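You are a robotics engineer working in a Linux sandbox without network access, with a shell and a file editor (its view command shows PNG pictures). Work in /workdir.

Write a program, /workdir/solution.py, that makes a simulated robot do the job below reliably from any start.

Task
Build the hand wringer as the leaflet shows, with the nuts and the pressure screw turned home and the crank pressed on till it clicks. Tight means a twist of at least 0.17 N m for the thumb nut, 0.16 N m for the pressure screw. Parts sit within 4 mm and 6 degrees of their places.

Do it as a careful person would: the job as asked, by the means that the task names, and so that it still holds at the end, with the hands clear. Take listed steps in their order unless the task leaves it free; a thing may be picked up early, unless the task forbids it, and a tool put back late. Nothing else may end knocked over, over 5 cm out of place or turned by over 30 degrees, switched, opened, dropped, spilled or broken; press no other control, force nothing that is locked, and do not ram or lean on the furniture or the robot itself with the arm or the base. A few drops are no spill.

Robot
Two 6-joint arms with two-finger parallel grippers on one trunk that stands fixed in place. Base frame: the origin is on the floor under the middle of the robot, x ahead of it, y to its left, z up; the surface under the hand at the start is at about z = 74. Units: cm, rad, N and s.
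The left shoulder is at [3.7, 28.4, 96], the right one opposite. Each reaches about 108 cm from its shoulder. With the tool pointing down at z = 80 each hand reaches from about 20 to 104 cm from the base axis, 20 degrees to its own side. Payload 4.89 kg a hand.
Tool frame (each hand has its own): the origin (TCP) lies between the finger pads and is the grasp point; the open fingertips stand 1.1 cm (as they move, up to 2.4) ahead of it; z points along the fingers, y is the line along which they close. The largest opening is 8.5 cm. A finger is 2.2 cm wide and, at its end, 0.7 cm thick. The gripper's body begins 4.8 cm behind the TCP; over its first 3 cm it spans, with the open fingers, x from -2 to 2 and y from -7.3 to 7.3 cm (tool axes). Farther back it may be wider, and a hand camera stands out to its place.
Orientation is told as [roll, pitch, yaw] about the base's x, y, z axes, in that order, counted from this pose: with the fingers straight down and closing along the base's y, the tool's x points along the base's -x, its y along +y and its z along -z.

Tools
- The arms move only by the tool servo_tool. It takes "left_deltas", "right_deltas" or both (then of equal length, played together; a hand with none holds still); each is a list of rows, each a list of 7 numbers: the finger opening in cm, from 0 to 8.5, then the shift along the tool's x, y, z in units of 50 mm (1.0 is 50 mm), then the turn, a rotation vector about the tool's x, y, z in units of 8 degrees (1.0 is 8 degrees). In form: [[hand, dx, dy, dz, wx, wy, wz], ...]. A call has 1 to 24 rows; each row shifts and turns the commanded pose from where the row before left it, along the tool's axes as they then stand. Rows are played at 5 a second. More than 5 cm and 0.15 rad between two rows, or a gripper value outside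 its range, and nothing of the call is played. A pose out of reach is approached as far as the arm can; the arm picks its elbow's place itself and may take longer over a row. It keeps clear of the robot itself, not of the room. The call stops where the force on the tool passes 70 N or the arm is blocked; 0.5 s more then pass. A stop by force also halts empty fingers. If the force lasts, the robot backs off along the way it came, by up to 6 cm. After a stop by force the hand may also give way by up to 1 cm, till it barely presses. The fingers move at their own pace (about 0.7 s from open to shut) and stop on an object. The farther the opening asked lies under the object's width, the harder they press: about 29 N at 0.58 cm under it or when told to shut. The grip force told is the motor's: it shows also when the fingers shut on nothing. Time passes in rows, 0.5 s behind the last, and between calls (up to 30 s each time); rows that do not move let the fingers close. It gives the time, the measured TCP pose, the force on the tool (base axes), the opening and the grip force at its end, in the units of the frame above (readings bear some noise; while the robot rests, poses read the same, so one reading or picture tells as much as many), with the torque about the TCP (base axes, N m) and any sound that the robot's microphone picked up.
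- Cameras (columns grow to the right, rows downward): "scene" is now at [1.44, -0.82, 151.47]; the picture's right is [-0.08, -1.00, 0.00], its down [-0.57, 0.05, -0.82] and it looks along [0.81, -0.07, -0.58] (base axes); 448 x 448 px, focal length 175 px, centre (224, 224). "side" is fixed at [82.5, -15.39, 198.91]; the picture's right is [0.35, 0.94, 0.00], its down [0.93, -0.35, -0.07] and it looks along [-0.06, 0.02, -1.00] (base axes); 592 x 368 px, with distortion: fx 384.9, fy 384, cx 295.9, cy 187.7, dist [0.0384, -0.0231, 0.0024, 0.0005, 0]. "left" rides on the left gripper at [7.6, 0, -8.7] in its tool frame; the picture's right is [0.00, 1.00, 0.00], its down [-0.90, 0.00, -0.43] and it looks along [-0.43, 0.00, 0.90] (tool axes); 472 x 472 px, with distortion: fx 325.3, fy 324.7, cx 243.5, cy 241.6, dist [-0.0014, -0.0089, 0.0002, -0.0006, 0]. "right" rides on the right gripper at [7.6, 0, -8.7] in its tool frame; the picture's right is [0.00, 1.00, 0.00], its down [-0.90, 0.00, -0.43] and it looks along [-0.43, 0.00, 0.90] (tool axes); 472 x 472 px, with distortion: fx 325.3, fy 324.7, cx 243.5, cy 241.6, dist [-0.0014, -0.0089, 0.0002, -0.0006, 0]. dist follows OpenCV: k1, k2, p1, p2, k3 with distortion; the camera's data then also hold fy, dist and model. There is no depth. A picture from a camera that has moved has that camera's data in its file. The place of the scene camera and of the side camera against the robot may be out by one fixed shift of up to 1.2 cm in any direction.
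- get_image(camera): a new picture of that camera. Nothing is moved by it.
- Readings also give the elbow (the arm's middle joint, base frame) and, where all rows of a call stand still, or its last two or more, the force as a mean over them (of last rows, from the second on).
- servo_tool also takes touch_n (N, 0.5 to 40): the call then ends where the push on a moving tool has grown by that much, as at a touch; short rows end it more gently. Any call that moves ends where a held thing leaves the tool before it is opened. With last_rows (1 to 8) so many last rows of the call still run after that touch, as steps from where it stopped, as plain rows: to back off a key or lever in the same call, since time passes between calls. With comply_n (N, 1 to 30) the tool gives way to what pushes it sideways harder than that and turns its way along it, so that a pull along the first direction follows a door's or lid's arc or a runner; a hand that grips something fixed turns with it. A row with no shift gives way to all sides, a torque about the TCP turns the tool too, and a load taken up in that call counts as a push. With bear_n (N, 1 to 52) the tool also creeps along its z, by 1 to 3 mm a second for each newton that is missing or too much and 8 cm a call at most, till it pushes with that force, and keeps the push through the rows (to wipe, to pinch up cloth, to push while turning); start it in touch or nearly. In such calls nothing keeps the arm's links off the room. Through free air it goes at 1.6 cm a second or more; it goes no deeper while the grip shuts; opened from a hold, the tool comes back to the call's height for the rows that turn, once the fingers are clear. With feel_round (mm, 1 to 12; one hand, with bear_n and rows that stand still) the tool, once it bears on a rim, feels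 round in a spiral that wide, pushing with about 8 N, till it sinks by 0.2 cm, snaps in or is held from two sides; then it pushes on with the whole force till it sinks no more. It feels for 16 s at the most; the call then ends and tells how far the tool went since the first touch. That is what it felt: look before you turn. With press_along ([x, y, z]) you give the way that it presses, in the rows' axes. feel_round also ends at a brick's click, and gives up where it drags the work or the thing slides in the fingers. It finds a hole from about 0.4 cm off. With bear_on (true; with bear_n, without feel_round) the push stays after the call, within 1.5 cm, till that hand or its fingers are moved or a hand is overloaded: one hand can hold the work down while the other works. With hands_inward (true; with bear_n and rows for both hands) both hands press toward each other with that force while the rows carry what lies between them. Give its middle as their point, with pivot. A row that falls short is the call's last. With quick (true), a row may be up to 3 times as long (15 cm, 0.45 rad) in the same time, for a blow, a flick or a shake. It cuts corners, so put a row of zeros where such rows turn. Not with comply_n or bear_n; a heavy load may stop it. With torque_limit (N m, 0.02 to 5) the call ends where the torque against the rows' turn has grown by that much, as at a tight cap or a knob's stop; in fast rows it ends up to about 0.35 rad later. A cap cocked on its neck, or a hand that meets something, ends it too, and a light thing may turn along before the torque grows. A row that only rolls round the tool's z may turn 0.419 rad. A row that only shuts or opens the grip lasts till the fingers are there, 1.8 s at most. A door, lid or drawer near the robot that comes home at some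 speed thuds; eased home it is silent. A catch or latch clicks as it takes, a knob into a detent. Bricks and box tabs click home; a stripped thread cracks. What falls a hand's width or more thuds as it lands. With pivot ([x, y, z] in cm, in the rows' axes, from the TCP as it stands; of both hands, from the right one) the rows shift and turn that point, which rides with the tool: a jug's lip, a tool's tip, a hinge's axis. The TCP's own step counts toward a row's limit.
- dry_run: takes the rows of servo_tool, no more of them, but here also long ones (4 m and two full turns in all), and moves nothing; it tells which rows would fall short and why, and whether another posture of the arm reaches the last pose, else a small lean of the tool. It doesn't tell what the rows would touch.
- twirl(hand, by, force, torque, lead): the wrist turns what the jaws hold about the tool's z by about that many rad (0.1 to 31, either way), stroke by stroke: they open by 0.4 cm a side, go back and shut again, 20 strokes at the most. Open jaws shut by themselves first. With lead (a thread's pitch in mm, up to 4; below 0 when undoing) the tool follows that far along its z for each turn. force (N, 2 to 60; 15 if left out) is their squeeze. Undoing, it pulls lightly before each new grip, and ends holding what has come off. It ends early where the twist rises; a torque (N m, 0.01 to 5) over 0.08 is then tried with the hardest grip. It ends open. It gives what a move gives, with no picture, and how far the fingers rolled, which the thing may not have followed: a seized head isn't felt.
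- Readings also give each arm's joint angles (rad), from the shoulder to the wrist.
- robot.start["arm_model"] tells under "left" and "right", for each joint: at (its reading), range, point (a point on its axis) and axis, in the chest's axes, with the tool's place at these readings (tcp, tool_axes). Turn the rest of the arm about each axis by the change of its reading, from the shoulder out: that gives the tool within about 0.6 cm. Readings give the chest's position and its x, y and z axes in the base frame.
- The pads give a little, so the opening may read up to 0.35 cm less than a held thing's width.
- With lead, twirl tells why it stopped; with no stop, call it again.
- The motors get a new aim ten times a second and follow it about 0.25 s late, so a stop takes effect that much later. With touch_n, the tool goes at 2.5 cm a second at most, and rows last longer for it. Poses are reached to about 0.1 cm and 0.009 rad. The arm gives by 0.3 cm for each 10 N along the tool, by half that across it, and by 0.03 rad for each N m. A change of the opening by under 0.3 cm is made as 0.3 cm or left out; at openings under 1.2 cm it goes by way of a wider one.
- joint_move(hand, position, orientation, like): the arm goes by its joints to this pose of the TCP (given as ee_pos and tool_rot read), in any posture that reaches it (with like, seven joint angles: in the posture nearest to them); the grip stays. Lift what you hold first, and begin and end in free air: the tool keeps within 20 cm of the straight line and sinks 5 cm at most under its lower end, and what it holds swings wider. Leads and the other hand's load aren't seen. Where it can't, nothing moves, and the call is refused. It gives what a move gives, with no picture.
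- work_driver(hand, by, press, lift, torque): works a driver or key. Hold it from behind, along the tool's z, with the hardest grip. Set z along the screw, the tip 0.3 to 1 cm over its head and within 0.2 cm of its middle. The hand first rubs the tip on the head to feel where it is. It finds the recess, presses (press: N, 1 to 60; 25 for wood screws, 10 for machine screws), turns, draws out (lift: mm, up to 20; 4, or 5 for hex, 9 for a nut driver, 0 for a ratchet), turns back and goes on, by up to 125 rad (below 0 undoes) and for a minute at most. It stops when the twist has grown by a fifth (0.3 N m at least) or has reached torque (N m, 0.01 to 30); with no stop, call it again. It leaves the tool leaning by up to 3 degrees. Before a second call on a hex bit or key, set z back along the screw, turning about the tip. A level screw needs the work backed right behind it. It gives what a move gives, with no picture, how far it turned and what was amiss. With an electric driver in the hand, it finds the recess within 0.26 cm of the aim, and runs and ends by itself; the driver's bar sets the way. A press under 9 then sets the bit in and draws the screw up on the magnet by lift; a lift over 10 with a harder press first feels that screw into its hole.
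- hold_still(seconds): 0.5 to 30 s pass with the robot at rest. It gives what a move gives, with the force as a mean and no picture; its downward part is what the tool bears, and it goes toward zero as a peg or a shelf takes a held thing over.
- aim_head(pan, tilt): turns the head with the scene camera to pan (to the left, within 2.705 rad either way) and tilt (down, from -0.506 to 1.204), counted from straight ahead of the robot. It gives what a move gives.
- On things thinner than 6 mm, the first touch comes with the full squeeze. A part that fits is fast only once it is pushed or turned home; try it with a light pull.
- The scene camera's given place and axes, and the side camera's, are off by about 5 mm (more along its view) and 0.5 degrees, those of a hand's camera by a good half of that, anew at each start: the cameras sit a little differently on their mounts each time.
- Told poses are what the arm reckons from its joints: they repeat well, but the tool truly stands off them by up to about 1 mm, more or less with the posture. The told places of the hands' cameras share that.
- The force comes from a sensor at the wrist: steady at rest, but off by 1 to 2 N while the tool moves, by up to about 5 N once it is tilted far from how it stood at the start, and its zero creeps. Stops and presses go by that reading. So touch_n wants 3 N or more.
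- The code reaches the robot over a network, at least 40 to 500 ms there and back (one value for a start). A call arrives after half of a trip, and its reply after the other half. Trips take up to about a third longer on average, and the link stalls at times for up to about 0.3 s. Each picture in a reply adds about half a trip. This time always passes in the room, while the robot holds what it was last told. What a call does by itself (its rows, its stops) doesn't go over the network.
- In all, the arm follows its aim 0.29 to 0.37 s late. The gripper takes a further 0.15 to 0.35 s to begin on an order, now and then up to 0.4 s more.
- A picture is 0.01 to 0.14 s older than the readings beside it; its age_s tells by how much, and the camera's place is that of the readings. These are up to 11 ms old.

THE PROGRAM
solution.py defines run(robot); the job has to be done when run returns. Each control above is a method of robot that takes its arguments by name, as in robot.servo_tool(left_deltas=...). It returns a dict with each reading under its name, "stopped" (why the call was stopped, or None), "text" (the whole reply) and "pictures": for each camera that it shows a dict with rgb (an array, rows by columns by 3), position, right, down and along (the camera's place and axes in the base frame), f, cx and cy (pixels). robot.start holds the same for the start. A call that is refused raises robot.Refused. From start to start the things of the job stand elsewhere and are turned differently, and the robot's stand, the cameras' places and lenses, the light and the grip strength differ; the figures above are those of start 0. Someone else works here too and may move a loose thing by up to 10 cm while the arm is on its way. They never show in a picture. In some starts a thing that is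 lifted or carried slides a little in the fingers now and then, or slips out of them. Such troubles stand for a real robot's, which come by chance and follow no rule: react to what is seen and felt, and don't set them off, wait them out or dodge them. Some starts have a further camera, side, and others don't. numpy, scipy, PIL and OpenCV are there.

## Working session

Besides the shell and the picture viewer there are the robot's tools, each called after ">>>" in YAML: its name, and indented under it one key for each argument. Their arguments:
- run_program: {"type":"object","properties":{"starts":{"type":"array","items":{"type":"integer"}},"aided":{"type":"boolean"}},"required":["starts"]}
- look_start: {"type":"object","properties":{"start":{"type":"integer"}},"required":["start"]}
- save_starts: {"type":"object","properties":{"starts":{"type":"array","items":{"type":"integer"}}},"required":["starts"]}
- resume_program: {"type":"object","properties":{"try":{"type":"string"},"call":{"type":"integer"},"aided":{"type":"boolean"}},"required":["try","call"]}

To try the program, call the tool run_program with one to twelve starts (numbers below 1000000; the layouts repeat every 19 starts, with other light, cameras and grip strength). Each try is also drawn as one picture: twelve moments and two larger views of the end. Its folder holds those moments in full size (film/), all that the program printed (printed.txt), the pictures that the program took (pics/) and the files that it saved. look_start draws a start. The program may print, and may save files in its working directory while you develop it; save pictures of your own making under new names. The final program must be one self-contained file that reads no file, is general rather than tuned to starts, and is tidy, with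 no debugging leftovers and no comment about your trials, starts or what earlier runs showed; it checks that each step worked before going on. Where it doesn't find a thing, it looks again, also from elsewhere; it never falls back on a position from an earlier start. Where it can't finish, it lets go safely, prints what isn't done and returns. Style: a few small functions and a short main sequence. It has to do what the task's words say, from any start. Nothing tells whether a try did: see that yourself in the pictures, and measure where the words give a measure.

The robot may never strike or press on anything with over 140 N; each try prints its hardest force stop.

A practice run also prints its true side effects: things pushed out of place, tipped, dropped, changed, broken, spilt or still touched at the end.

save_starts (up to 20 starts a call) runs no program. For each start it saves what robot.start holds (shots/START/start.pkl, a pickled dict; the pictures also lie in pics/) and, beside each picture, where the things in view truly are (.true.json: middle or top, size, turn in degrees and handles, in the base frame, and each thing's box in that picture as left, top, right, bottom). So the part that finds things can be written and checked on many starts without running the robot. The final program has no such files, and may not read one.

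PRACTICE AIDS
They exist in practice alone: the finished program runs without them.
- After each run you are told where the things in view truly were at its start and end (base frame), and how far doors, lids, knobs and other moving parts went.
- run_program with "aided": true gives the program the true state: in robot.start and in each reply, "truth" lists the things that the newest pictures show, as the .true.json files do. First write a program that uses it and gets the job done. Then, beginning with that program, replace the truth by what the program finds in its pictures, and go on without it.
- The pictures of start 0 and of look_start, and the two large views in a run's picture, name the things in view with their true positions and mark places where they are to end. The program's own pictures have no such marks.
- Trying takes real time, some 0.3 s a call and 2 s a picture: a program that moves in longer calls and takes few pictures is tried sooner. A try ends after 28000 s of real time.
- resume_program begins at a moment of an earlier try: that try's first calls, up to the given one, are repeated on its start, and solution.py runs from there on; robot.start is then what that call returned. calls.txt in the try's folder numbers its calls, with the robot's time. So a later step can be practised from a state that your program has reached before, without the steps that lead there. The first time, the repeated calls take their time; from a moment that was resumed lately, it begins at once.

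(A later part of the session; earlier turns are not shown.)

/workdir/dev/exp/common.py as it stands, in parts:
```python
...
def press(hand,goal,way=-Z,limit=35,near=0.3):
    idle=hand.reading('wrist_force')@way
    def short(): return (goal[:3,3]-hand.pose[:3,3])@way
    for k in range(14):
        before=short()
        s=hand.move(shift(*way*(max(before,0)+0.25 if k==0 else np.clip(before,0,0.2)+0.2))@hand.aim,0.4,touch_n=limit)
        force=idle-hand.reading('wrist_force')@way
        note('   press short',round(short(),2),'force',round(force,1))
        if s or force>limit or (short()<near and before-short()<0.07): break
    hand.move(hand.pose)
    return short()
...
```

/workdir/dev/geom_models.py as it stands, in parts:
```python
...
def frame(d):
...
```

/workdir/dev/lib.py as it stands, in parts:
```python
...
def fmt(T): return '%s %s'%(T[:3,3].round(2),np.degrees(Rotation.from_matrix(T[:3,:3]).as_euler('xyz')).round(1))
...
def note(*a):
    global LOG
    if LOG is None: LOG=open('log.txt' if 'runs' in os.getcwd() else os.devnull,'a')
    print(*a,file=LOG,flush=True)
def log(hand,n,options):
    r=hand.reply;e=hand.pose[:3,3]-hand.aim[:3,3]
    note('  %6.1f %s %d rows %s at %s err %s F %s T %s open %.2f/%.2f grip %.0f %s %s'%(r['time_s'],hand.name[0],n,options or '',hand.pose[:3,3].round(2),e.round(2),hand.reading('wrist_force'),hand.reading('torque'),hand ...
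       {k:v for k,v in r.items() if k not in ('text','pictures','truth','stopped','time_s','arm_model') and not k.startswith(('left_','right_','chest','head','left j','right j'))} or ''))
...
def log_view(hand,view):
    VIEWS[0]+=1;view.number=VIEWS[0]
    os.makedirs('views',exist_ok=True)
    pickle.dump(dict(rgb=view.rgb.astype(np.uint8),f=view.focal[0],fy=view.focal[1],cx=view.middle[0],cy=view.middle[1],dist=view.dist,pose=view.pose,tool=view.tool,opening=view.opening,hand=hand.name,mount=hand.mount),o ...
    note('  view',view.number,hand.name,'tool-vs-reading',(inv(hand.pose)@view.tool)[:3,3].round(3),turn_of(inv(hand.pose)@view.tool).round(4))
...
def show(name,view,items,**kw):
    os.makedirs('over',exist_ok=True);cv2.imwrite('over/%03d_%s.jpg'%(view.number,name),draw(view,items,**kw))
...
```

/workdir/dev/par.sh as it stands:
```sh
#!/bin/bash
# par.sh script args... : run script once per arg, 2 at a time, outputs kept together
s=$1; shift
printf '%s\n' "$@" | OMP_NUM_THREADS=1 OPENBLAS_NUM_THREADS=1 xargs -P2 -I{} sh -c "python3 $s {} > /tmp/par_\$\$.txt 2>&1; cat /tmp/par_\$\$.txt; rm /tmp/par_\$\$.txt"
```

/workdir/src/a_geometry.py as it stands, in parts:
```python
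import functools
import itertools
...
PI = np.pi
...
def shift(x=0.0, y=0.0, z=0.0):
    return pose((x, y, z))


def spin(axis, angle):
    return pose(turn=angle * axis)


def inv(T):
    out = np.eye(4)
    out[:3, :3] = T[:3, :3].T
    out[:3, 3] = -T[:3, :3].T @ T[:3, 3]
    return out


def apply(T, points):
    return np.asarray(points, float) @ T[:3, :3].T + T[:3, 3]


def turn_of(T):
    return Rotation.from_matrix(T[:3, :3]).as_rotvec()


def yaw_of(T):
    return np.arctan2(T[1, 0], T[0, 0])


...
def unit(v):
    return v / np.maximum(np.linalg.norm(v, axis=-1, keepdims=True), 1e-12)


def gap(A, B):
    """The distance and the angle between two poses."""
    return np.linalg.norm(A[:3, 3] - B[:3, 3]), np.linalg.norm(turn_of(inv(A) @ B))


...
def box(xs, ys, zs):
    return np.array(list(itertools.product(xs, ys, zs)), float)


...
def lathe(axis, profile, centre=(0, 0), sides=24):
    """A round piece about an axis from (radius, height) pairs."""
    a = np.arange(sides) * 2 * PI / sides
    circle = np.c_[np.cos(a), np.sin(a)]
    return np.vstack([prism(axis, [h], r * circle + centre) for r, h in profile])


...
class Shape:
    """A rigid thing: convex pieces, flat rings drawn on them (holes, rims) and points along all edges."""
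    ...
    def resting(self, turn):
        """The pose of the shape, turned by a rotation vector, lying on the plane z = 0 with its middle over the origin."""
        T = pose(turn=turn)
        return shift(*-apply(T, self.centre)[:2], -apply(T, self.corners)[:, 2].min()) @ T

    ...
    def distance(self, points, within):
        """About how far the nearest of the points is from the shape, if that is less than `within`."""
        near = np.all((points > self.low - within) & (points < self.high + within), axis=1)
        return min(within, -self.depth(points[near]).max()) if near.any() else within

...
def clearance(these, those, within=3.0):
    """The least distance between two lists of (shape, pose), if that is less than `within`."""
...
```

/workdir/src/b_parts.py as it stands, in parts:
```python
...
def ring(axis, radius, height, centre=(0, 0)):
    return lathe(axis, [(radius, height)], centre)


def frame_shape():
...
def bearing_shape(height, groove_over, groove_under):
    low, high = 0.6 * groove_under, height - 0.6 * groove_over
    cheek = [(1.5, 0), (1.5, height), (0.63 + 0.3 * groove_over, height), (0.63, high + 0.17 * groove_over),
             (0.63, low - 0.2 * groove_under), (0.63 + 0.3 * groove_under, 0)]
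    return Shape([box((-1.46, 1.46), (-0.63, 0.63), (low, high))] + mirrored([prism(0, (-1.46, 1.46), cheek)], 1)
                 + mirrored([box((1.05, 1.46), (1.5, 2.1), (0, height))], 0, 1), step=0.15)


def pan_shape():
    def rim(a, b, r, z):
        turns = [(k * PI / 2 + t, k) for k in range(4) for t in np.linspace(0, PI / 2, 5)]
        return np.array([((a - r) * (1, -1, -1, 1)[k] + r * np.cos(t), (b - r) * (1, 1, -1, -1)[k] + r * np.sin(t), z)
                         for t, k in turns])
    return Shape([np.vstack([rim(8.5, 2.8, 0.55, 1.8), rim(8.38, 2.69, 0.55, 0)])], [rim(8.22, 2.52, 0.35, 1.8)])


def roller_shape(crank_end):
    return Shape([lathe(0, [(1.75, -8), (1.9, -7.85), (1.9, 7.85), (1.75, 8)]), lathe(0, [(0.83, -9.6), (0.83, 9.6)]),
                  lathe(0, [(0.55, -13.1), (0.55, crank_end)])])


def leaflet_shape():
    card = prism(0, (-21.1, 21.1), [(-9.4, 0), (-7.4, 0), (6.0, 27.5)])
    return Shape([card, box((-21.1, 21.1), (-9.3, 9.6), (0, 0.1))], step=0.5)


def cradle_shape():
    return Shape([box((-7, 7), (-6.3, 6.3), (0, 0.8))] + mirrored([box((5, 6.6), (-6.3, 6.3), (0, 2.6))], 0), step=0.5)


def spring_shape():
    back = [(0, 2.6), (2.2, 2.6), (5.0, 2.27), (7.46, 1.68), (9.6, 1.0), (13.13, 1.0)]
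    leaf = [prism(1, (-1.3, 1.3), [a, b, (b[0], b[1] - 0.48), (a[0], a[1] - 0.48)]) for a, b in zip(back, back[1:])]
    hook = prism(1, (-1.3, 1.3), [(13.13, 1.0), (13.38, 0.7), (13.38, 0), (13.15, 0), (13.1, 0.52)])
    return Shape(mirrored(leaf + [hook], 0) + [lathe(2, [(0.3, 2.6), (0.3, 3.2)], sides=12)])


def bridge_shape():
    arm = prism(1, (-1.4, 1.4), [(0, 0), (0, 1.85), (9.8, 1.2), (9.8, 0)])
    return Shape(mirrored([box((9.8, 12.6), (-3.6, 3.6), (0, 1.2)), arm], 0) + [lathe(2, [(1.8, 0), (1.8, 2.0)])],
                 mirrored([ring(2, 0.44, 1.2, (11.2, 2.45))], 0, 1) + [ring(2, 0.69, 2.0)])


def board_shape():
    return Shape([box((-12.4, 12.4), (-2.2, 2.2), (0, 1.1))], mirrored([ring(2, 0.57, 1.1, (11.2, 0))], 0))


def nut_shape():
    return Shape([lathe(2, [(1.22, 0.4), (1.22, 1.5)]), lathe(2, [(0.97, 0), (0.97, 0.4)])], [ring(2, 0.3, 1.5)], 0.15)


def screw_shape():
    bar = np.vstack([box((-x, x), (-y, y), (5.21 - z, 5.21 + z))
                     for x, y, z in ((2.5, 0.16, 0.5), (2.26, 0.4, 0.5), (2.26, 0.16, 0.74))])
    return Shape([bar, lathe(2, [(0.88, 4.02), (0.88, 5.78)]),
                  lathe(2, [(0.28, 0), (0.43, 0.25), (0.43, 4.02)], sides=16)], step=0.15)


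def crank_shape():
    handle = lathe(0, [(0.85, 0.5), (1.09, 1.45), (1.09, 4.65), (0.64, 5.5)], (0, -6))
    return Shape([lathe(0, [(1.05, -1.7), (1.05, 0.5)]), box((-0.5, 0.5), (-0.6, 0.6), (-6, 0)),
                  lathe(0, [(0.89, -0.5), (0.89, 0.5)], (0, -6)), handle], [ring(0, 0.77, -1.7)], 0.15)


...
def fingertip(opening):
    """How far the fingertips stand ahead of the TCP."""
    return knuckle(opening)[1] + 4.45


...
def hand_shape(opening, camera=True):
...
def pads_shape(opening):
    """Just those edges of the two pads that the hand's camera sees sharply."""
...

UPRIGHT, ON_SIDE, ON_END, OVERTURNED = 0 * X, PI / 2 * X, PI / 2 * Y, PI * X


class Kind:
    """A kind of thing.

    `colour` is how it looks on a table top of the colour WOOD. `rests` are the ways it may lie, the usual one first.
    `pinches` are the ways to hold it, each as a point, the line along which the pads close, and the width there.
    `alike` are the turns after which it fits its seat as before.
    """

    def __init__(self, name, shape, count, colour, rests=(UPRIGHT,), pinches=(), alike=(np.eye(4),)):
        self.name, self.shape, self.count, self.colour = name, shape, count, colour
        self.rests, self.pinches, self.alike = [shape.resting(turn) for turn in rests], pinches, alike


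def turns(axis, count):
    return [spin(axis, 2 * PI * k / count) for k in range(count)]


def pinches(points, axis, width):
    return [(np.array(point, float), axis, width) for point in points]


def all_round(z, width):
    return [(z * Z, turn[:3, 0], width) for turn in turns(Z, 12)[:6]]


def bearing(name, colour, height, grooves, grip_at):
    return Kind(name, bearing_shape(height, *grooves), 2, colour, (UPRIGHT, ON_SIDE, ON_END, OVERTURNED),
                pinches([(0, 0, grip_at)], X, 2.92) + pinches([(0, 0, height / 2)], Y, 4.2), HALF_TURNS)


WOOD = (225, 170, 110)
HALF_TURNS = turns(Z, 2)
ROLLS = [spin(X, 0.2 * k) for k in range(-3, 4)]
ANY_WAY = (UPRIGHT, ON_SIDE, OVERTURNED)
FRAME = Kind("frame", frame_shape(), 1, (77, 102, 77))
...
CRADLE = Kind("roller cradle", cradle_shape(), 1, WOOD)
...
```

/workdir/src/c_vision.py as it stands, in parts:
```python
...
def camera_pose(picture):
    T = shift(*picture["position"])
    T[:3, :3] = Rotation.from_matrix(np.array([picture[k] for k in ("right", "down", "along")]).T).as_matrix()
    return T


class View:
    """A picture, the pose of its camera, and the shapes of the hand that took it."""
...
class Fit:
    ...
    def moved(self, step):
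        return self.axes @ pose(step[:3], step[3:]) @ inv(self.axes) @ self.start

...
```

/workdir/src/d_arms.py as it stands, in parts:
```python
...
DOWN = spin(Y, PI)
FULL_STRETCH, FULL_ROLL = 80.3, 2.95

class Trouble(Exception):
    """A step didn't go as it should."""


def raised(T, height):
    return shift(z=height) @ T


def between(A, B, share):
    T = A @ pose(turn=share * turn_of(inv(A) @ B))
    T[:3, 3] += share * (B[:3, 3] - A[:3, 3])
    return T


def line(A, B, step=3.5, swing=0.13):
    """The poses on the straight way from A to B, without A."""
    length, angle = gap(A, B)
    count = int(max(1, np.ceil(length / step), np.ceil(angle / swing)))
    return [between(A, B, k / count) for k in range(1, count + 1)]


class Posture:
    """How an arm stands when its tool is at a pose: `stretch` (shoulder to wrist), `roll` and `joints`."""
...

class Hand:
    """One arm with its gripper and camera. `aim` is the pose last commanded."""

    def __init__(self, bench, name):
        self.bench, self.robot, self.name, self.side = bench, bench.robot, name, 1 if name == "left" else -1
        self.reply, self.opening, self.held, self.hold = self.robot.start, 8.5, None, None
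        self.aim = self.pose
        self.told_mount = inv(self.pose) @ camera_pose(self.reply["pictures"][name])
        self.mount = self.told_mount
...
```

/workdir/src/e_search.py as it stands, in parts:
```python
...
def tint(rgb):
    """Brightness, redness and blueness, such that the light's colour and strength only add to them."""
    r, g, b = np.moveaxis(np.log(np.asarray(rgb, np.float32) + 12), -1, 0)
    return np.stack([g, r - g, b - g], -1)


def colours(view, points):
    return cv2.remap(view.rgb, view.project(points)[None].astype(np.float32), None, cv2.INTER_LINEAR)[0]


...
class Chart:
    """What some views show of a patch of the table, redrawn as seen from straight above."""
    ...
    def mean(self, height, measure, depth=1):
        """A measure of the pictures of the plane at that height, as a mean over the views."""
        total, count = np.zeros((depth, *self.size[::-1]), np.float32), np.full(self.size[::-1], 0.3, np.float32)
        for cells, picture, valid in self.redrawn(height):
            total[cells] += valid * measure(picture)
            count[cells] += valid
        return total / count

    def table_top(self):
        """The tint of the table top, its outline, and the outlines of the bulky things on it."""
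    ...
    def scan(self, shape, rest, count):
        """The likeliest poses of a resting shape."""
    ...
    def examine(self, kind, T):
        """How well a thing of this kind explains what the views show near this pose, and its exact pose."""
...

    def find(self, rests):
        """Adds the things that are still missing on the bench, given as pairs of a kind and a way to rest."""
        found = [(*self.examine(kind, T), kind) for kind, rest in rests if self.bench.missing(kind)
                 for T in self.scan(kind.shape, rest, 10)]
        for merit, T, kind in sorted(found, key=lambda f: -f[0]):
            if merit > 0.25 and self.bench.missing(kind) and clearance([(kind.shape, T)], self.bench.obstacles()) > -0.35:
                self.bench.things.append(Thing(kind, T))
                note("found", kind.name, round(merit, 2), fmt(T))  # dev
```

View /workdir/dev/tmp/m.png

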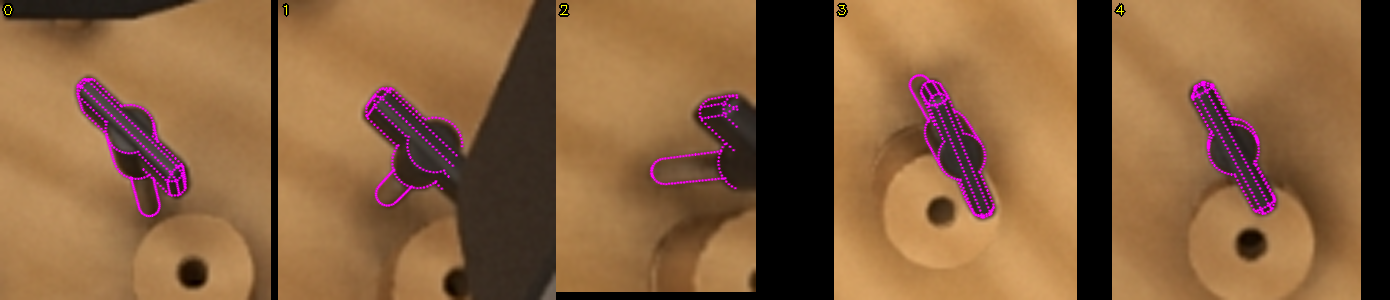

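```bash
cd /workdir
python3 - <<'E'
p='/workdir/src/d_arms.py';s=open(p).read()
a=s.index('class Hand:')
s=s[:a].replace('''class Trouble(Exception):
    """A step didn't go as it should."""
''','''class Trouble(Exception):
    """A step didn't go as it should. `thing` is the one whose place is in doubt, if any."""

    def __init__(self, what, thing=None):
        super().__init__(what)
        self.thing = thing
''')+'''def strain(hand, T):
    """How awkward a pose is for the arm."""
    posture = Posture(hand.side, T)
    if not posture.sound:
        return np.inf
    return max(0, posture.stretch - 74) / 6 + max(0, abs(posture.roll) - 1.7) + 0.05 * abs(posture.roll)


class Hand:
    """One arm with its gripper and camera. `aim` is the pose last commanded, `hold` that of the held thing in it."""

    def __init__(self, bench, name):
        self.bench, self.robot, self.name, self.side = bench, bench.robot, name, 1 if name == "left" else -1
        self.aim, self.opening, self.held, self.hold, self.gripped = self.pose, 8.5, None, None, 0.0
        self.told_mount = inv(self.pose) @ camera_pose(self.robot.start["pictures"][name])
        self.mount = self.told_mount

    def reading(self, what):
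        return np.array(self.bench.reply[f"{self.name}_{what}"])

    @property
    def pose(self):
        T = shift(*self.reading("ee_pos"))
        T[:3, :3] = Rotation.from_euler("xyz", self.reading("tool_rot")).as_matrix()
        return T @ DOWN

    @property
    def width(self):
        return round(float(self.reading("opening")), 1)

    def rows(self, poses):
        moves = [inv(A) @ B for A, B in zip([self.aim, *poses], poses)]
        self.aim = poses[-1]
        return [[float(v) for v in (self.opening, *move[:3, 3] / 5, *np.degrees(turn_of(move)) / 8)] for move in moves]

    def play(self, poses, opening=None, **options):
        """Sends the tool through the poses. Gives the reason if it was stopped on the way."""
        self.opening = self.opening if opening is None else float(np.clip(opening, 0, 8.5))
        return self.bench.play({self: poses}, **options)

    def check_load(self):
        if self.held:
            thing = self.held
            thing.pose = self.pose @ self.hold
            if self.reading("opening") < self.gripped - 0.45:
                self.held = None
                raise Trouble(f"the {thing.kind.name} slipped out of the fingers", thing)

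    def move(self, goal, step=3.5, **options):
        return self.play(line(self.aim, goal, step), **options)

    def grip(self, opening):
        """Sets the fingers and gives the opening that they reach."""
        self.play([self.aim] * 3, opening)
        return float(self.reading("opening"))

    def look(self):
        """Lets the arm settle and takes a picture. The view also carries the pose of the tool."""
        self.bench.reply = self.robot.hold_still(seconds=0.5)
        self.aim = self.pose
        self.check_load()
        picture = self.robot.get_image(camera=self.name)["pictures"][self.name]
        tool = camera_pose(picture) @ inv(self.told_mount)
        view = View(picture, tool @ self.mount, [(hand_shape(self.width, False), tool)])
        view.tool, view.opening = tool, float(self.reading("opening"))
        log_view(self, view)  # dev
        return view

    def calibrate(self):
        """Finds how the camera truly sits on the hand, from the finger pads at three openings."""
        sights = []
        for opening in 2.5, 5.5, 8.5:
            self.grip(opening)
            view = self.look()
            view.pose, view.blockers = self.mount, []
            sights.append((view, pads_shape(view.opening)))
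        fit = Fit(sights, np.eye(4), self.mount, [0.25, 0.25, 0.4, 0.005, 0.005, 0.005], tries=5)
        note("calibrate", self.name, fit.step.round(4), round(fit.score, 2))  # dev
        if fit.score > 0.55:
            self.mount = inv(fit.pose) @ self.mount
        return fit.score > 0.55

    def room(self, T, opening, obstacles, within=3.0):
        """The clearance of the arm, the hand and its load at a pose; below zero where the arm can't go."""
        posture = Posture(self.side, T)
        if not posture.sound:
            return -9.0
        body = [(hand_shape(round(opening, 1)), T)] + ([(self.held.shape, T @ self.hold)] if self.held else [])
        for shape, place in obstacles:
            within = shape.distance(apply(inv(place), posture.joints), within + 6) - 6
        lowest = min(posture.joints[:, 2].min() - 6, *(apply(P, shape.corners)[:, 2].min() for shape, P in body))
        return min(clearance(body, obstacles, within), 4 * (lowest - self.bench.table))

    def can_pass(self, poses, opening, obstacles, need):
        return all(self.room(T, opening, obstacles, need + 0.1) > need for T in poses)

    def within_reach(self, T):
        """The pose, drawn toward the shoulder as far as the arm needs."""
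        for _ in range(40):
            posture = Posture(self.side, T)
            if posture.stretch < FULL_STRETCH - 0.5:
                break
            T = shift(*unit((posture.base - T[:3, 3]) * (1, 1, 0))) @ T
        return T

    def sweep(self, A, B, step):
        """Like a line, but the wrist rolls the way round that its joint allows."""
        first, last = Posture(self.side, A).roll, Posture(self.side, B).roll
        level_a, level_b = A @ spin(Z, -first), B @ spin(Z, -last)
        length, angle = gap(level_a, level_b)
        count = int(max(1, np.ceil(length / step), np.ceil((angle + abs(last - first)) / 0.135)))
        levels = [between(level_a, level_b, k / count) for k in range(1, count + 1)]
        return [T @ spin(Z, first + k / count * (last - first)) for k, T in enumerate(levels, 1)]

    def route(self, goal, opening):
        """A clear way to the goal that stays as low as it can, or None."""
        obstacles, width = self.bench.obstacles(self.held), self.width if self.held else opening
        ends = [(T, self.room(T, width, obstacles)) for T in (self.aim, goal)]

        def clear(T, margin):
            need = min([margin] + [room - 0.25 + 0.08 * margin * gap(T, end)[0] for end, room in ends])
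            return self.room(T, width, obstacles, margin + 0.1) > need

        heights = [0.0, *np.arange(max(self.aim[2, 3], goal[2, 3]), self.bench.table + 50, 4)]
        for (margin, step), back, height in itertools.product(((2.0, 3.5), (0.5, 1.2)), (0, 7), heights):
            first, last = (T @ shift(z=-back * (room < 3)) for T, room in ends)
            high = [self.within_reach(raised(T, height - T[2, 3])) if height > T[2, 3] else T for T in (first, last)]
            stops = [self.aim, first, *high, last, goal]
            legs = [self.sweep(A, B, step) for A, B in zip(stops, stops[1:]) if sum(gap(A, B)) > 1e-4]
            if all(clear(T, margin) for leg in legs for T in leg):
                return [T for leg in legs for T in leg + leg[-1:]] or [goal]
        return None

    def travel(self, goal, opening=None, alone=True):
        """Goes to a pose in free air, round all that is known to stand in the way. The other hand makes room."""
        for other in self.bench.hands:
            if alone and other is not self:
                other.park()
        way = self.route(goal, self.opening if opening is None else opening)
        if way is None:
            raise Trouble(f"the {self.name} hand finds no clear way")
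        stopped = self.play(way, opening)
        if stopped or gap(self.pose, goal)[0] > 1.0:
            self.aim = self.pose
            raise Trouble(f"the {self.name} hand was held up on its way ({stopped})")

    def park(self):
        aside = pose((42, 58 * self.side, self.bench.table + 36), 0.3 * self.side * Z) @ DOWN
        if gap(self.aim, aside)[0] > 2:
            self.travel(aside, alone=False)

    def viewpoint(self, eye, target):
        """How far from the wish, and at which pose of the tool, the camera can best look from the eye at the target."""
        along, roll, obstacles = unit(np.subtract(target, eye)), Posture(self.side, self.aim).roll, self.bench.obstacles()
        camera = shift(*eye)
        camera[:3, :3] = Rotation.align_vectors([along], [Z])[0].as_matrix()
        poses = [self.within_reach(camera @ turn @ inv(self.mount)) for turn in turns(Z, 12)]
        return min(((np.linalg.norm(apply(T, self.mount[:3, 3]) - eye) + strain(self, T)
                     + 0.5 * abs(Posture(self.side, T).roll - roll) + 1e3 * (self.room(T, 8.5, obstacles) < 2), T)
                    for T in poses), key=lambda option: option[0])


class Thing:
    """A thing on the bench. Once it is in the frame, `seat` is its pose in the frame's axes."""

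    def __init__(self, kind, T):
        self.kind, self.shape, self.pose, self.seat = kind, kind.shape, T, None


class Bench:
    """The robot's two hands, and what is known of the table and the things on it."""

    def __init__(self, robot):
        self.robot, self.reply, self.table, self.things = robot, robot.start, 74.0, []
        self.frame = self.wood = self.rim = None
        self.hands = [Hand(self, "left"), Hand(self, "right")]

    def place_of(self, thing):
        return thing.pose if thing.seat is None else self.frame.pose @ thing.seat

    def loose(self, *kinds):
        return [thing for thing in self.things if thing.kind in kinds and thing.seat is None]

    def missing(self, kind):
        return kind.count - sum(thing.kind is kind for thing in self.things)

    def obstacles(self, *but):
        return [(thing.shape, self.place_of(thing)) for thing in self.things if thing not in but]

    def play(self, ways, **options):
        """Sends one hand or both through their poses. Gives the reason if they were stopped on the way."""
        for k in range(0, max(map(len, ways.values())), 24):
            rows = {hand.name + "_deltas": hand.rows(poses[k:k + 24]) for hand, poses in ways.items()}
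            self.reply = self.robot.servo_tool(**rows, **options)
            for hand in ways:
                hand.aim = hand.pose if self.reply["stopped"] else hand.aim
                log(hand, len(rows[hand.name + "_deltas"]), options)  # dev
                hand.check_load()
            if self.reply["stopped"]:
                return self.reply["stopped"]
        return None

    def look_from(self, eye, target):
        """A picture from about that place, by the free hand that gets there best."""
        options = [(*hand.viewpoint(eye, target), hand) for hand in self.hands if not hand.held]
        cost, T, hand = min(options, key=lambda o: o[0] + 0.02 * gap(o[1], o[2].aim)[0] - 2 * (o[2].side * eye[1] > 0))
        if cost > 1e3:
            raise Trouble("no hand can get a look from there")
        hand.travel(T, 8.5)
        return hand.look()
'''
open(p,'w').write(s)

p='/workdir/src/e_search.py';s=open(p).read()
a=s.index('    def find(self, rests):')
s=s[:a]+'''    def find(self, rests):
        """Adds the things that are still missing on the bench, given pairs of a kind and a way to rest."""
        found = [(*self.examine(kind, T), kind) for kind, rest in rests if self.bench.missing(kind)
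                 for T in self.scan(kind.shape, rest, 10)]
        for merit, T, kind in sorted(found, key=lambda f: -f[0]):
            others = self.bench.obstacles(*self.bench.loose(CRADLE, *[STAND] * (kind is SCREW)))
            if merit > 0.25 and self.bench.missing(kind) and clearance([(kind.shape, T)], others) > -0.35:
                self.bench.things.append(Thing(kind, T))
                note("found", kind.name, round(merit, 2), fmt(T))  # dev


def rectangle(low, high):
    return np.float32([low, (high[0], low[1]), high, (low[0], high[1])])


def overviews(bench, xs, ys):
    """Pictures from straight above a grid of places, taken in a zigzag."""
    places = [np.array([x, y, bench.table]) for k, y in enumerate(ys) for x in xs[::(-1) ** k]]
    return [bench.look_from(place + 44 * Z, place) for place in places]


def find_parts(bench, views, patch):
    """Looks for all missing parts: first as they are laid out, then as they may have fallen."""
    chart = Chart(bench, views, [patch])
    chart.find([(kind, rest) for kind in [STAND, *PARTS] for rest in kind.usual_rests])
    chart.find([(kind, raised(rest, height)) for kind in PARTS for rest in kind.rests for height in (0, BASE_TOP)])


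def survey(bench):
    """Finds the table and all things on it. A second round looks from other places for what is missing."""
    views = []
    for xs, ys in ((46, 68, 90), (60, 40, 20, 4, -4, -24, -44, -64)), ((40, 57, 79, 96), (-74, -54, -34, -14, 12, 32, 52)):
        views += overviews(bench, xs, ys)
        bench.wood, bench.rim, bulky = Chart(bench, views, [rectangle((20, -110), (145, 110))]).table_top()
        Chart(bench, views, bulky or [bench.rim]).find([(FRAME, np.eye(4)), (LEAFLET, np.eye(4))])
        find_parts(bench, views, bench.rim)
        if not any(map(bench.missing, [FRAME, *PARTS])):
            break
    if bench.missing(FRAME):
        raise Trouble("the frame is nowhere to be seen")
    bench.frame, rollers = bench.loose(FRAME)[0], bench.loose(DRIVE_ROLLER, TOP_ROLLER)
    if len(rollers) == 2 and bench.missing(CRADLE):
        middle = (rollers[0].pose + rollers[1].pose)[:2, 3] / 2
        bench.things.append(Thing(CRADLE, pose((*middle, bench.table), yaw_of(rollers[0].pose) * Z)))


def find_front(bench):
    """Turns the frame's axes so that its lettered side is the front."""
    for T in sorted((bench.frame.pose @ turn for turn in HALF_TURNS), key=lambda T: apply(T, -Y)[0]):
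        try:
            view = bench.look_from(apply(T, (0, -24, 26)), apply(T, (0, -7, 1)))
        except Trouble:
            continue
        T = Fit([(view, FRAME.shape)], T, T, [0.2, 0.2, 0.1, 0.002, 0.002, 0.005], bench.obstacles(bench.frame)).pose
        edge = apply(T, box(np.arange(-11, 11, 0.1), (-7,), (0.8, 0.95, 1.1)))
        light, free = tint(colours(view, edge))[:, :2].sum(1), view.clear(edge, bench.obstacles(bench.frame))
        middle = np.abs(apply(inv(T), edge)[:, 0]) < 5
        if free[middle].mean() > 0.5 and free[~middle].any():
            contrast = np.percentile(light[free & middle], 85) - np.median(light[free & ~middle])
            note("lettering", round(contrast, 2))  # dev
            if (contrast > 0.3) != (T[:3, 1] @ bench.frame.pose[:3, 1] > 0):
                bench.frame.pose = bench.frame.pose @ spin(Z, PI)
            return
    raise Trouble("the frame's lettering can't be seen")


def look_again(bench, lost):
    """Finds a lost thing near its last place, or else anywhere, and brings its neighbours up to date."""
    bench.things.remove(lost)
    x, y = lost.pose[:2, 3]
    near = overviews(bench, np.clip((x - 11, x + 11), 40, 96), (y + 11, y - 11))
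    patch = cv2.intersectConvexConvex(rectangle((x - 22, y - 22), (x + 22, y + 22)), bench.rim)[1]
    if patch is not None:
        stale = [thing for thing in bench.loose(*PARTS) if np.abs(thing.pose[:2, 3] - (x, y)).max() < 17
                 and all(hand.held is not thing for hand in bench.hands)]
        bench.things = [thing for thing in bench.things if thing not in stale]
        find_parts(bench, near, patch[:, 0])
        for thing in stale:
            if bench.missing(thing.kind) and clearance([(thing.shape, thing.pose)], bench.obstacles()) > -0.35:
                bench.things.append(thing)
    if bench.missing(lost.kind):
        survey(bench)


def find_frame(bench):
    """Measures the frame's pose afresh from above, also if it has been moved."""
    T = bench.frame.pose
    views = [bench.look_from(apply(T, (x, 0, 44)) - 10 * X, apply(T, (x, 0, 0))) for x in (-9, 9)]
    others = bench.obstacles(bench.frame)
    fit = Fit([(view, FRAME.shape) for view in views], T, T, [0.6, 0.6, 0.03, 0.001, 0.001, 0.03], others, 5)
    score, T = fit.score, fit.pose
    if score < 0.35:
        chart = Chart(bench, views, [rectangle(T[:2, 3] - 28, T[:2, 3] + 28)])
        chart.hiding = []
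        score, T = max((chart.examine(FRAME, P) for P in chart.scan(FRAME.shape, np.eye(4), 6)), key=lambda f: f[0])
    note("frame", round(score, 2), fmt(T))  # dev
    if score < 0.2:
        raise Trouble("the frame can't be made out")
    bench.frame.pose = min((T @ turn for turn in HALF_TURNS), key=lambda P: gap(P, bench.frame.pose)[1])
'''
open(p,'w').write(s)

p='/workdir/src/b_parts.py';s=open(p).read()
a=s.index('UPRIGHT, ON_SIDE, ON_END')
s=s[:a]+'''UPRIGHT, ON_SIDE, ON_END, OVERTURNED = 0 * X, PI / 2 * X, PI / 2 * Y, PI * X


class Kind:
    """A kind of thing.

    `colour` is how it looks on a table top of the colour WOOD. `rests` are the ways it may lie; it is laid out in
    one of the first `usual` of them, raised by `lift`. `pinches` are the ways to hold it, the best first, each as a
    point, the line along which the pads close, and the width there. `alike` are the turns after which it fits its
    seat as before.
    """

    def __init__(self, name, shape, count, colour, pinches=(), alike=(), rests=(UPRIGHT,), usual=1, lift=0.0):
        self.name, self.shape, self.count, self.colour = name, shape, count, colour
        self.pinches, self.alike, self.rests = pinches, alike, [shape.resting(turn) for turn in rests]
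        self.usual_rests = [shift(z=lift) @ rest for rest in self.rests[:usual]]


def turns(axis, count):
    return [spin(axis, 2 * PI * k / count) for k in range(count)]


def pinches(points, axis, width):
    return [(np.array(point, float), axis, width) for point in points]


def along(xs, z, width):
    return pinches([(x, 0, z) for x in xs], Y, width)


def all_round(z, width):
    return [(z * Z, turn[:3, 0], width) for turn in turns(Z, 12)[:6]]


def bearing(name, colour, height, grooves, grip_at):
    return Kind(name, bearing_shape(height, *grooves), 2, colour,
                pinches([(0, 0, grip_at)], X, 2.92) + pinches([(0, 0, height / 2)], Y, 4.2), HALF_TURNS,
                (UPRIGHT, ON_SIDE, ON_END, OVERTURNED))


WOOD, BASE_TOP = (225, 170, 110), 1.45
HALF_TURNS, ANY_TURN, ROLLS = turns(Z, 2), turns(Z, 12), [spin(X, 0.2 * k) for k in range(-3, 4)]
ANY_WAY = UPRIGHT, ON_SIDE, OVERTURNED
FRAME = Kind("frame", frame_shape(), 1, (77, 102, 77), pinches(box((-11.2, 11.2), (-6.4, 6.4), (7.5,)), X, 1.2))
LEAFLET = Kind("leaflet", leaflet_shape(), 1, (201, 179, 151))
STAND = Kind("screw stand", Shape([lathe(2, [(2.4, 0), (2.4, 2.38)])], [ring(2, 0.61, 2.38)]), 1, (188, 139, 88))
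CRADLE = Kind("roller cradle", cradle_shape(), 1, WOOD)
PAN = Kind("drip pan", pan_shape(), 1, (231, 214, 191), along((0, -2, 2, -6, 6), 1.65, 5.55), HALF_TURNS, ANY_WAY)
BRONZE = bearing("bronze bearing", (202, 151, 56), 1.8, (True, False), 1.2)
MIDDLE = bearing("middle bearing", (219, 173, 118), 3.8, (True, True), 2.8)
TOP = bearing("top bearing", (90, 80, 72), 2.2, (False, True), 1.8)
DRIVE_ROLLER = Kind("drive roller", roller_shape(15.6), 1, (171, 161, 150), along((0.3, -0.7, 1.3), -0.3, 3.8), ROLLS,
                    lift=0.77)
TOP_ROLLER = Kind("top roller", roller_shape(13.1), 1, (251, 229, 192), along((0, -1, 1), -0.3, 3.8),
                  [a @ b for a in HALF_TURNS for b in ROLLS], lift=0.77)
SPRING = Kind("leaf spring", spring_shape(), 1, (74, 68, 67), along((0,), 2.0, 2.6), HALF_TURNS, ANY_WAY)
CUP = Kind("thrust cup", Shape([lathe(2, [(1.19, 0), (1.19, 1.38)])], step=0.15), 1, (207, 157, 63),
           all_round(1.05, 2.38), ANY_TURN, ANY_WAY)
BRIDGE = Kind("bridge", bridge_shape(), 1, (102, 130, 102), along((0,), 1.1, 3.6), HALF_TURNS, ANY_WAY)
NUT = Kind("thumb nut", nut_shape(), 4, (209, 191, 175), all_round(1.1, 2.44), ANY_TURN, ANY_WAY)
SCREW = Kind("pressure screw", screw_shape(), 1, (88, 77, 67),
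             pinches([(0, 0, 3.0)], X, 0.9) + pinches([(0, 0, 5.4)], Y, 1.76), ANY_TURN, (ON_SIDE, UPRIGHT), 2)
BOARD = Kind("feed board", board_shape(), 2, (254, 217, 159), along((0, -3, 3, -9, 9), 0.95, 4.4), HALF_TURNS)
CRANK = Kind("crank", crank_shape(), 1, (172, 153, 104), pinches([(0, 0, -3.3), (0, 0, -2.6)], X, 1.0),
             [spin(X, 0.2 * k) for k in range(-8, 9)], (ON_SIDE, -ON_SIDE), 2)
PARTS = [PAN, BRONZE, DRIVE_ROLLER, MIDDLE, TOP_ROLLER, TOP, SPRING, CUP, BRIDGE, NUT, SCREW, BOARD, CRANK]
'''
open(p,'w').write(s)
E
cat > src/f_handling.py <<'E'


# ---------------------------------------------------------------- planning how to carry a part

LEANS = (0, 0.2, -0.2, 0.4, -0.4, 0.6, -0.6, 0.8, -0.8, 1.0, -1.0, 1.17, -1.17)


class Grip:
    """One way to take a part that lies at T: `tool` is the pose of the tool in the part's axes."""

    def __init__(self, hand, T, pinch, flip, lean):
        point, axis, self.width = pinch
        point, across = apply(T, point), flip * T[:3, :3] @ axis
        tips = max(point[2] - 0.8, hand.bench.table + 0.12)
        tool = shift(*point[:2], tips + 0.8 * np.cos(lean) + 1.1 * abs(np.sin(lean)))
        tool[:3, :3] = np.array([unit(np.cross(across, Z)), across, unit(Z - across[2] * across)]).T
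        self.hand, self.pinch, self.lean, self.wide = hand, pinch, lean, min(8.5, self.width + 1.4)
        self.tool = inv(T) @ tool @ spin(Y, lean) @ DOWN @ shift(z=0.8 - fingertip(self.width))


def grips(bench, kind, T):
    """The grips with which an arm can reach a part at this pose, each with its awkwardness."""
    for hand, pinch, flip, lean in itertools.product(bench.hands, kind.pinches, (1, -1), LEANS):
        if abs(T[2, :3] @ pinch[1]) < 0.3:
            grip, best = Grip(hand, T, pinch, flip, lean), kind.pinches[0]
            cost = abs(lean) + 0.1 * np.linalg.norm(pinch[0] - best[0]) + 1.5 * (pinch[2] != best[2])
            cost += strain(hand, T @ grip.tool) + strain(hand, raised(T @ grip.tool, 5))
            if cost < np.inf:
                yield cost, grip


class Aim:
    """Where a part is to go: the poses that will do, the way in (a shift back from them), and the tool's most tilt."""

    def __init__(self, goals, entry, tilt=1.2, offset=np.inf):
        self.goals, self.entry, self.tilt, self.offset = goals, entry, tilt, offset


def plan_carry(bench, thing, start, aim):
    """The handiest grip that takes the thing up at the start and in to one of the goals, and that goal; or None."""
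    options, others = [], bench.obstacles(thing)
    for cost, grip in grips(bench, thing.kind, start):
        for goal in aim.goals if abs(grip.pinch[0][0]) < aim.offset else ():
            put = goal @ grip.tool
            tilt = np.arccos(np.clip(-put[2, 2], -1, 1))
            if tilt < aim.tilt:
                options.append((cost + tilt + 2.5 * np.arccos(min(1, goal[2, 2])) + strain(grip.hand, put)
                                + strain(grip.hand, shift(*aim.entry) @ put), grip, goal))
    options = sorted((o for o in options if o[0] < np.inf), key=lambda o: o[0])

    @functools.lru_cache(maxsize=None)
    def takes(grip, need):
        way = [raised(start @ grip.tool, height) for height in (0, 2, 5)]
        return grip.hand.can_pass(way, grip.wide, others + [(thing.shape, start)], need)

    for need in 0.3, 0.05:
        for _, grip, goal in options:
            way = [shift(*share * aim.entry) @ goal @ grip.tool for share in np.linspace(0, 1, 5)]
            if takes(grip, need) and grip.hand.can_pass(way, grip.width + 0.6, others, need):
                return grip, goal
    return None


def free_places(bench, thing, rest, near, avoid=(), count=6):
    """Some poses, in a few spots near the given one, in which the thing can lie with room round it."""
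    low = bench.rim.min(0) - 20
    free = cv2.fillConvexPoly(np.zeros((200, 200), np.uint8), np.int32(bench.rim - low), 1)
    for shape, T in [*bench.obstacles(thing), *avoid]:
        cv2.fillConvexPoly(free, cv2.convexHull(np.int32(np.round(apply(T, shape.corners)[:, :2] - low))), 0)
    room, spots = cv2.distanceTransform(free, cv2.DIST_L2, 5), []
    footprints = [(turn, np.int32(np.round(apply(turn @ rest, thing.shape.probes)[:, :2]))) for turn in turns(Z, 8)]
    for cell in sorted(np.argwhere(room > 4)[:, ::-1], key=lambda cell: np.linalg.norm(cell + low - near)):
        if len(spots) < count and all(np.linalg.norm(cell - spot) > 8 for spot in spots):
            fitting = [turn for turn, cells in footprints if room[tuple((cells + cell).T[::-1])].min() > 3]
            spots += [cell] * bool(fitting)
            yield from (shift(*(cell + low), bench.table) @ turn @ rest for turn in fitting)


def plan_stopover(bench, thing, aim, near, avoid=()):
    """A carry to a place on the table from which the thing can go on to its aim, at worst by one more stop."""
    places = [place for rest in thing.kind.rests for place in free_places(bench, thing, rest, near, avoid)
              if thing.kind is not SCREW or abs(place[2, 2]) < 0.5]
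    onward = functools.lru_cache(maxsize=None)(lambda k: plan_carry(bench, thing, places[k], aim))
    firsts = []
    for k, place in enumerate(places):
        firsts.append(plan_carry(bench, thing, thing.pose, Aim([place], 4 * Z)))
        if firsts[k] and onward(k):
            return firsts[k]
    good = Aim(list(itertools.islice((place for k, place in enumerate(places) if onward(k)), 12)), 4 * Z)
    return next((first for first in firsts if first and plan_carry(bench, thing, first[1], good)), None)


# ---------------------------------------------------------------- picking up and putting down

ON_TABLE = 0.3, 0.3, 0.03, 0.002, 0.002, 0.06
STEADY = 0.12, 0.12, 0.08, 0.002, 0.002, 0.015
FIRMLY_HELD = 0.07, 0.04, 0.07, 0.01, 0.012, 0.015
LOOSELY_HELD = 0.35, 0.06, 0.35, 0.02, 0.12, 0.04


def sight(bench, thing, views, spread):
    """Fits a thing that should be near its last known pose."""
    T = bench.place_of(thing)
    spread = np.array(spread) * np.r_[[1] * 5, min(1, 4 / thing.shape.radius)]
    fit = Fit([(view, thing.shape) for view in views], T, shift(*T[:3, 3]), spread, bench.obstacles(thing))
    note("sight", thing.kind.name, fit.step.round(3), round(fit.score, 2), round(fit.evidence), fmt(fit.pose))  # dev
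    show(thing.kind.name, views[-1], [(thing.shape, fit.pose)], others=bench.obstacles(thing))  # dev
    return fit


def sight_frame(bench, view):
    """The frame's pose as this view has it."""
    fit = sight(bench, bench.frame, [view], STEADY)
    if fit.evidence > 40 and fit.score < 0.2:
        raise Trouble("the frame isn't where it was", bench.frame)
    bench.frame.pose = between(bench.frame.pose, fit.pose, 0.5)
    return fit.pose


def sight_held(hand, view):
    """Finds how the held thing now sits between the fingers, which it may have slid in."""
    thing, pads = hand.held, view.tool @ shift(z=fingertip(view.opening) - 0.8)
    firm, loose = (Fit([(view, thing.shape)], view.tool @ hand.hold, pads, s) for s in (FIRMLY_HELD, LOOSELY_HELD))
    fit = loose if loose.score > firm.score + 0.08 else firm
    note("held", thing.kind.name, *[(f.step.round(2).tolist(), round(f.score, 2)) for f in (firm, loose)], "SLID" * (fit is loose))  # dev
    show("held", view, [(thing.shape, fit.pose)])  # dev
    if fit.score < 0.15:
        raise Trouble(f"the {thing.kind.name} sits askew in the fingers")
    thing.pose, hand.hold = fit.pose, inv(view.tool) @ fit.pose


def short_of(hand, goal, way):
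    return (goal[:3, 3] - hand.pose[:3, 3]) @ way


def close_on(hand, take, grip, thing):
    """Lowers the open fingers round a thing and shuts them on it."""
    hand.move(raised(take, 3), 2, opening=grip.wide)
    if hand.move(take, 0.5, touch_n=6) and short_of(hand, take, -Z) > 0.3:
        hand.move(raised(hand.aim, 4))
        raise Trouble(f"the fingers touched something on the way to the {thing.kind.name}", thing)
    hand.gripped = hand.grip(grip.width - 1.0)
    if abs(hand.gripped - grip.width + 0.15) > 0.45:
        hand.grip(min(8.5, max(grip.wide, hand.gripped + 0.7)))
        hand.move(raised(hand.aim, 5))
        raise Trouble(f"the fingers missed the {thing.kind.name}", thing)


def pick(bench, thing, grip):
    hand = grip.hand
    hand.travel(hand.within_reach(raised(thing.pose @ grip.tool, 5 + 0.5 * thing.shape.radius)), 8.5)
    fit = sight(bench, thing, [hand.look()], ON_TABLE)
    if fit.score < 0.3:
        raise Trouble(f"the {thing.kind.name} isn't where it was", thing)
    thing.pose = fit.pose
    close_on(hand, thing.pose @ grip.tool, grip, thing)
    hand.held, hand.hold = thing, inv(hand.pose) @ thing.pose
    hand.move(raised(hand.aim, 4), 1.0)
    sight_held(hand, hand.look())


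def let_go(hand, away, seat=None):
    """Opens the fingers a little and draws them away by a shift."""
    thing, hand.held = hand.held, None
    thing.seat = seat
    hand.grip(hand.reading("opening") + 0.8)
    hand.move(shift(*away) @ hand.aim, 1.5, touch_n=10)


def put_down(bench, hand, place):
    """Sets the held thing down on the table."""
    thing = hand.held
    hand.travel(raised(place @ inv(hand.hold), 4))
    sight_held(hand, hand.look())
    target = place @ inv(hand.hold)
    hand.move(raised(target, 1.5), 0.6, touch_n=5) or hand.move(raised(target, -0.3), 0.2, touch_n=4)
    if short_of(hand, target, -Z) > 0.8:
        hand.move(raised(hand.aim, 4))
        raise Trouble(f"something is in the way of putting the {thing.kind.name} down")
    let_go(hand, 5 * Z)
    thing.pose = place


def move_aside(bench, thing, aim, near, avoid=()):
    carry = plan_stopover(bench, thing, aim, near, avoid)
    if not carry:
        raise Trouble(f"no hand can get the {thing.kind.name} to a better place", thing)
    note("stopover", thing.kind.name, carry[0].hand.name, carry[0].lean, fmt(thing.pose), "->", fmt(carry[1]))  # dev
    pick(bench, thing, carry[0])
    put_down(bench, carry[0].hand, carry[1])


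def fetch(bench, kind, aim):
    """Picks up a part with a grip that can take it to its aim, if need be after setting it down on the way."""
    for _ in range(4):
        if not bench.loose(kind):
            survey(bench)
        things = sorted(bench.loose(kind), key=lambda thing: gap(thing.pose, aim.goals[0])[0])
        if not things:
            raise Trouble(f"no {kind.name} is to be seen")
        for thing in things:
            carry = plan_carry(bench, thing, thing.pose, aim)
            if carry:
                note("carry", kind.name, carry[0].hand.name, carry[0].lean, carry[0].pinch[0], fmt(carry[1] @ carry[0].tool))  # dev
                pick(bench, thing, carry[0])
                return carry[0].hand, carry[1]
        move_aside(bench, things[0], aim, (55, 0.7 * aim.goals[0][1, 3] + 0.3 * things[0].pose[1, 3]))
    raise Trouble(f"no grip takes the {kind.name} to its place")


def press(hand, goal, way, limit, done):
    """Pushes toward the goal, step by step, till `done` or the force passes the limit. Gives the distance left."""
    idle, left = hand.reading("wrist_force"), short_of(hand, goal, way)
    for _ in range(45):
        before, step = left, np.clip(left, 0.25, 1.0 if limit > 30 else 0.25)
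        stopped = hand.play([shift(*way * step * share) @ hand.aim for share in (0.5, 1)])
        left, force = short_of(hand, goal, way), (idle - hand.reading("wrist_force")) @ way
        note("   press", round(left, 2), (hand.reading("wrist_force") - idle).round(1))  # dev
        if stopped or force > limit or left < -0.6 or done(left, before - left, force):
            break
    return left


def bottomed(left, headway, force):
    return left < 0.3 and headway < 0.1 and force > 6


def empty_hand(bench, hand):
    """Puts what the hand holds down on a free spot."""
    thing = hand.held
    rest = min(thing.kind.rests, key=lambda rest: -rest[2, :3] @ thing.pose[2, :3])
    level = Rotation.align_vectors([Z], [thing.pose[:3, :3] @ rest[2, :3]])[0].as_matrix() @ thing.pose[:3, :3]
    places = [P for P in free_places(bench, thing, rest, thing.pose[:2, 3] - (15, 0)) if strain(hand, P @ inv(hand.hold)) < 3]
    for place in sorted(places, key=lambda P: -np.trace(P[:3, :3].T @ level))[:8]:
        with contextlib.suppress(Trouble):
            return put_down(bench, hand, place)
        if not hand.held:
            break
    raise Trouble(f"the {thing.kind.name} couldn't be put down", None if hand.held else thing)


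def recover(bench, trouble):
    """After a trouble: frees the hands and brings what is known up to date."""
    for hand in bench.hands:
        hand.aim = hand.pose
        if hand.held:
            empty_hand(bench, hand)
    if trouble.thing in bench.loose(*PARTS):
        look_again(bench, trouble.thing)
    elif bench.frame:
        find_frame(bench)


def insist(bench, step, *arguments):
    """Does a step; after any trouble it tidies up and tries again, a few times."""
    trouble = None
    for _ in range(6):
        try:
            if trouble:
                recover(bench, trouble)
            return step(bench, *arguments)
        except bench.robot.Refused as refusal:
            trouble = Trouble(f"a move was refused ({refusal})")
        except Trouble as new:
            trouble = new
        print(f"Trouble: {trouble}.")
        note("TROUBLE", trouble, bench.reply["time_s"])  # dev
    raise trouble
E
sed -i 's/^import functools/import contextlib\nimport functools/' src/a_geometry.py
```

```text
(no output)
```

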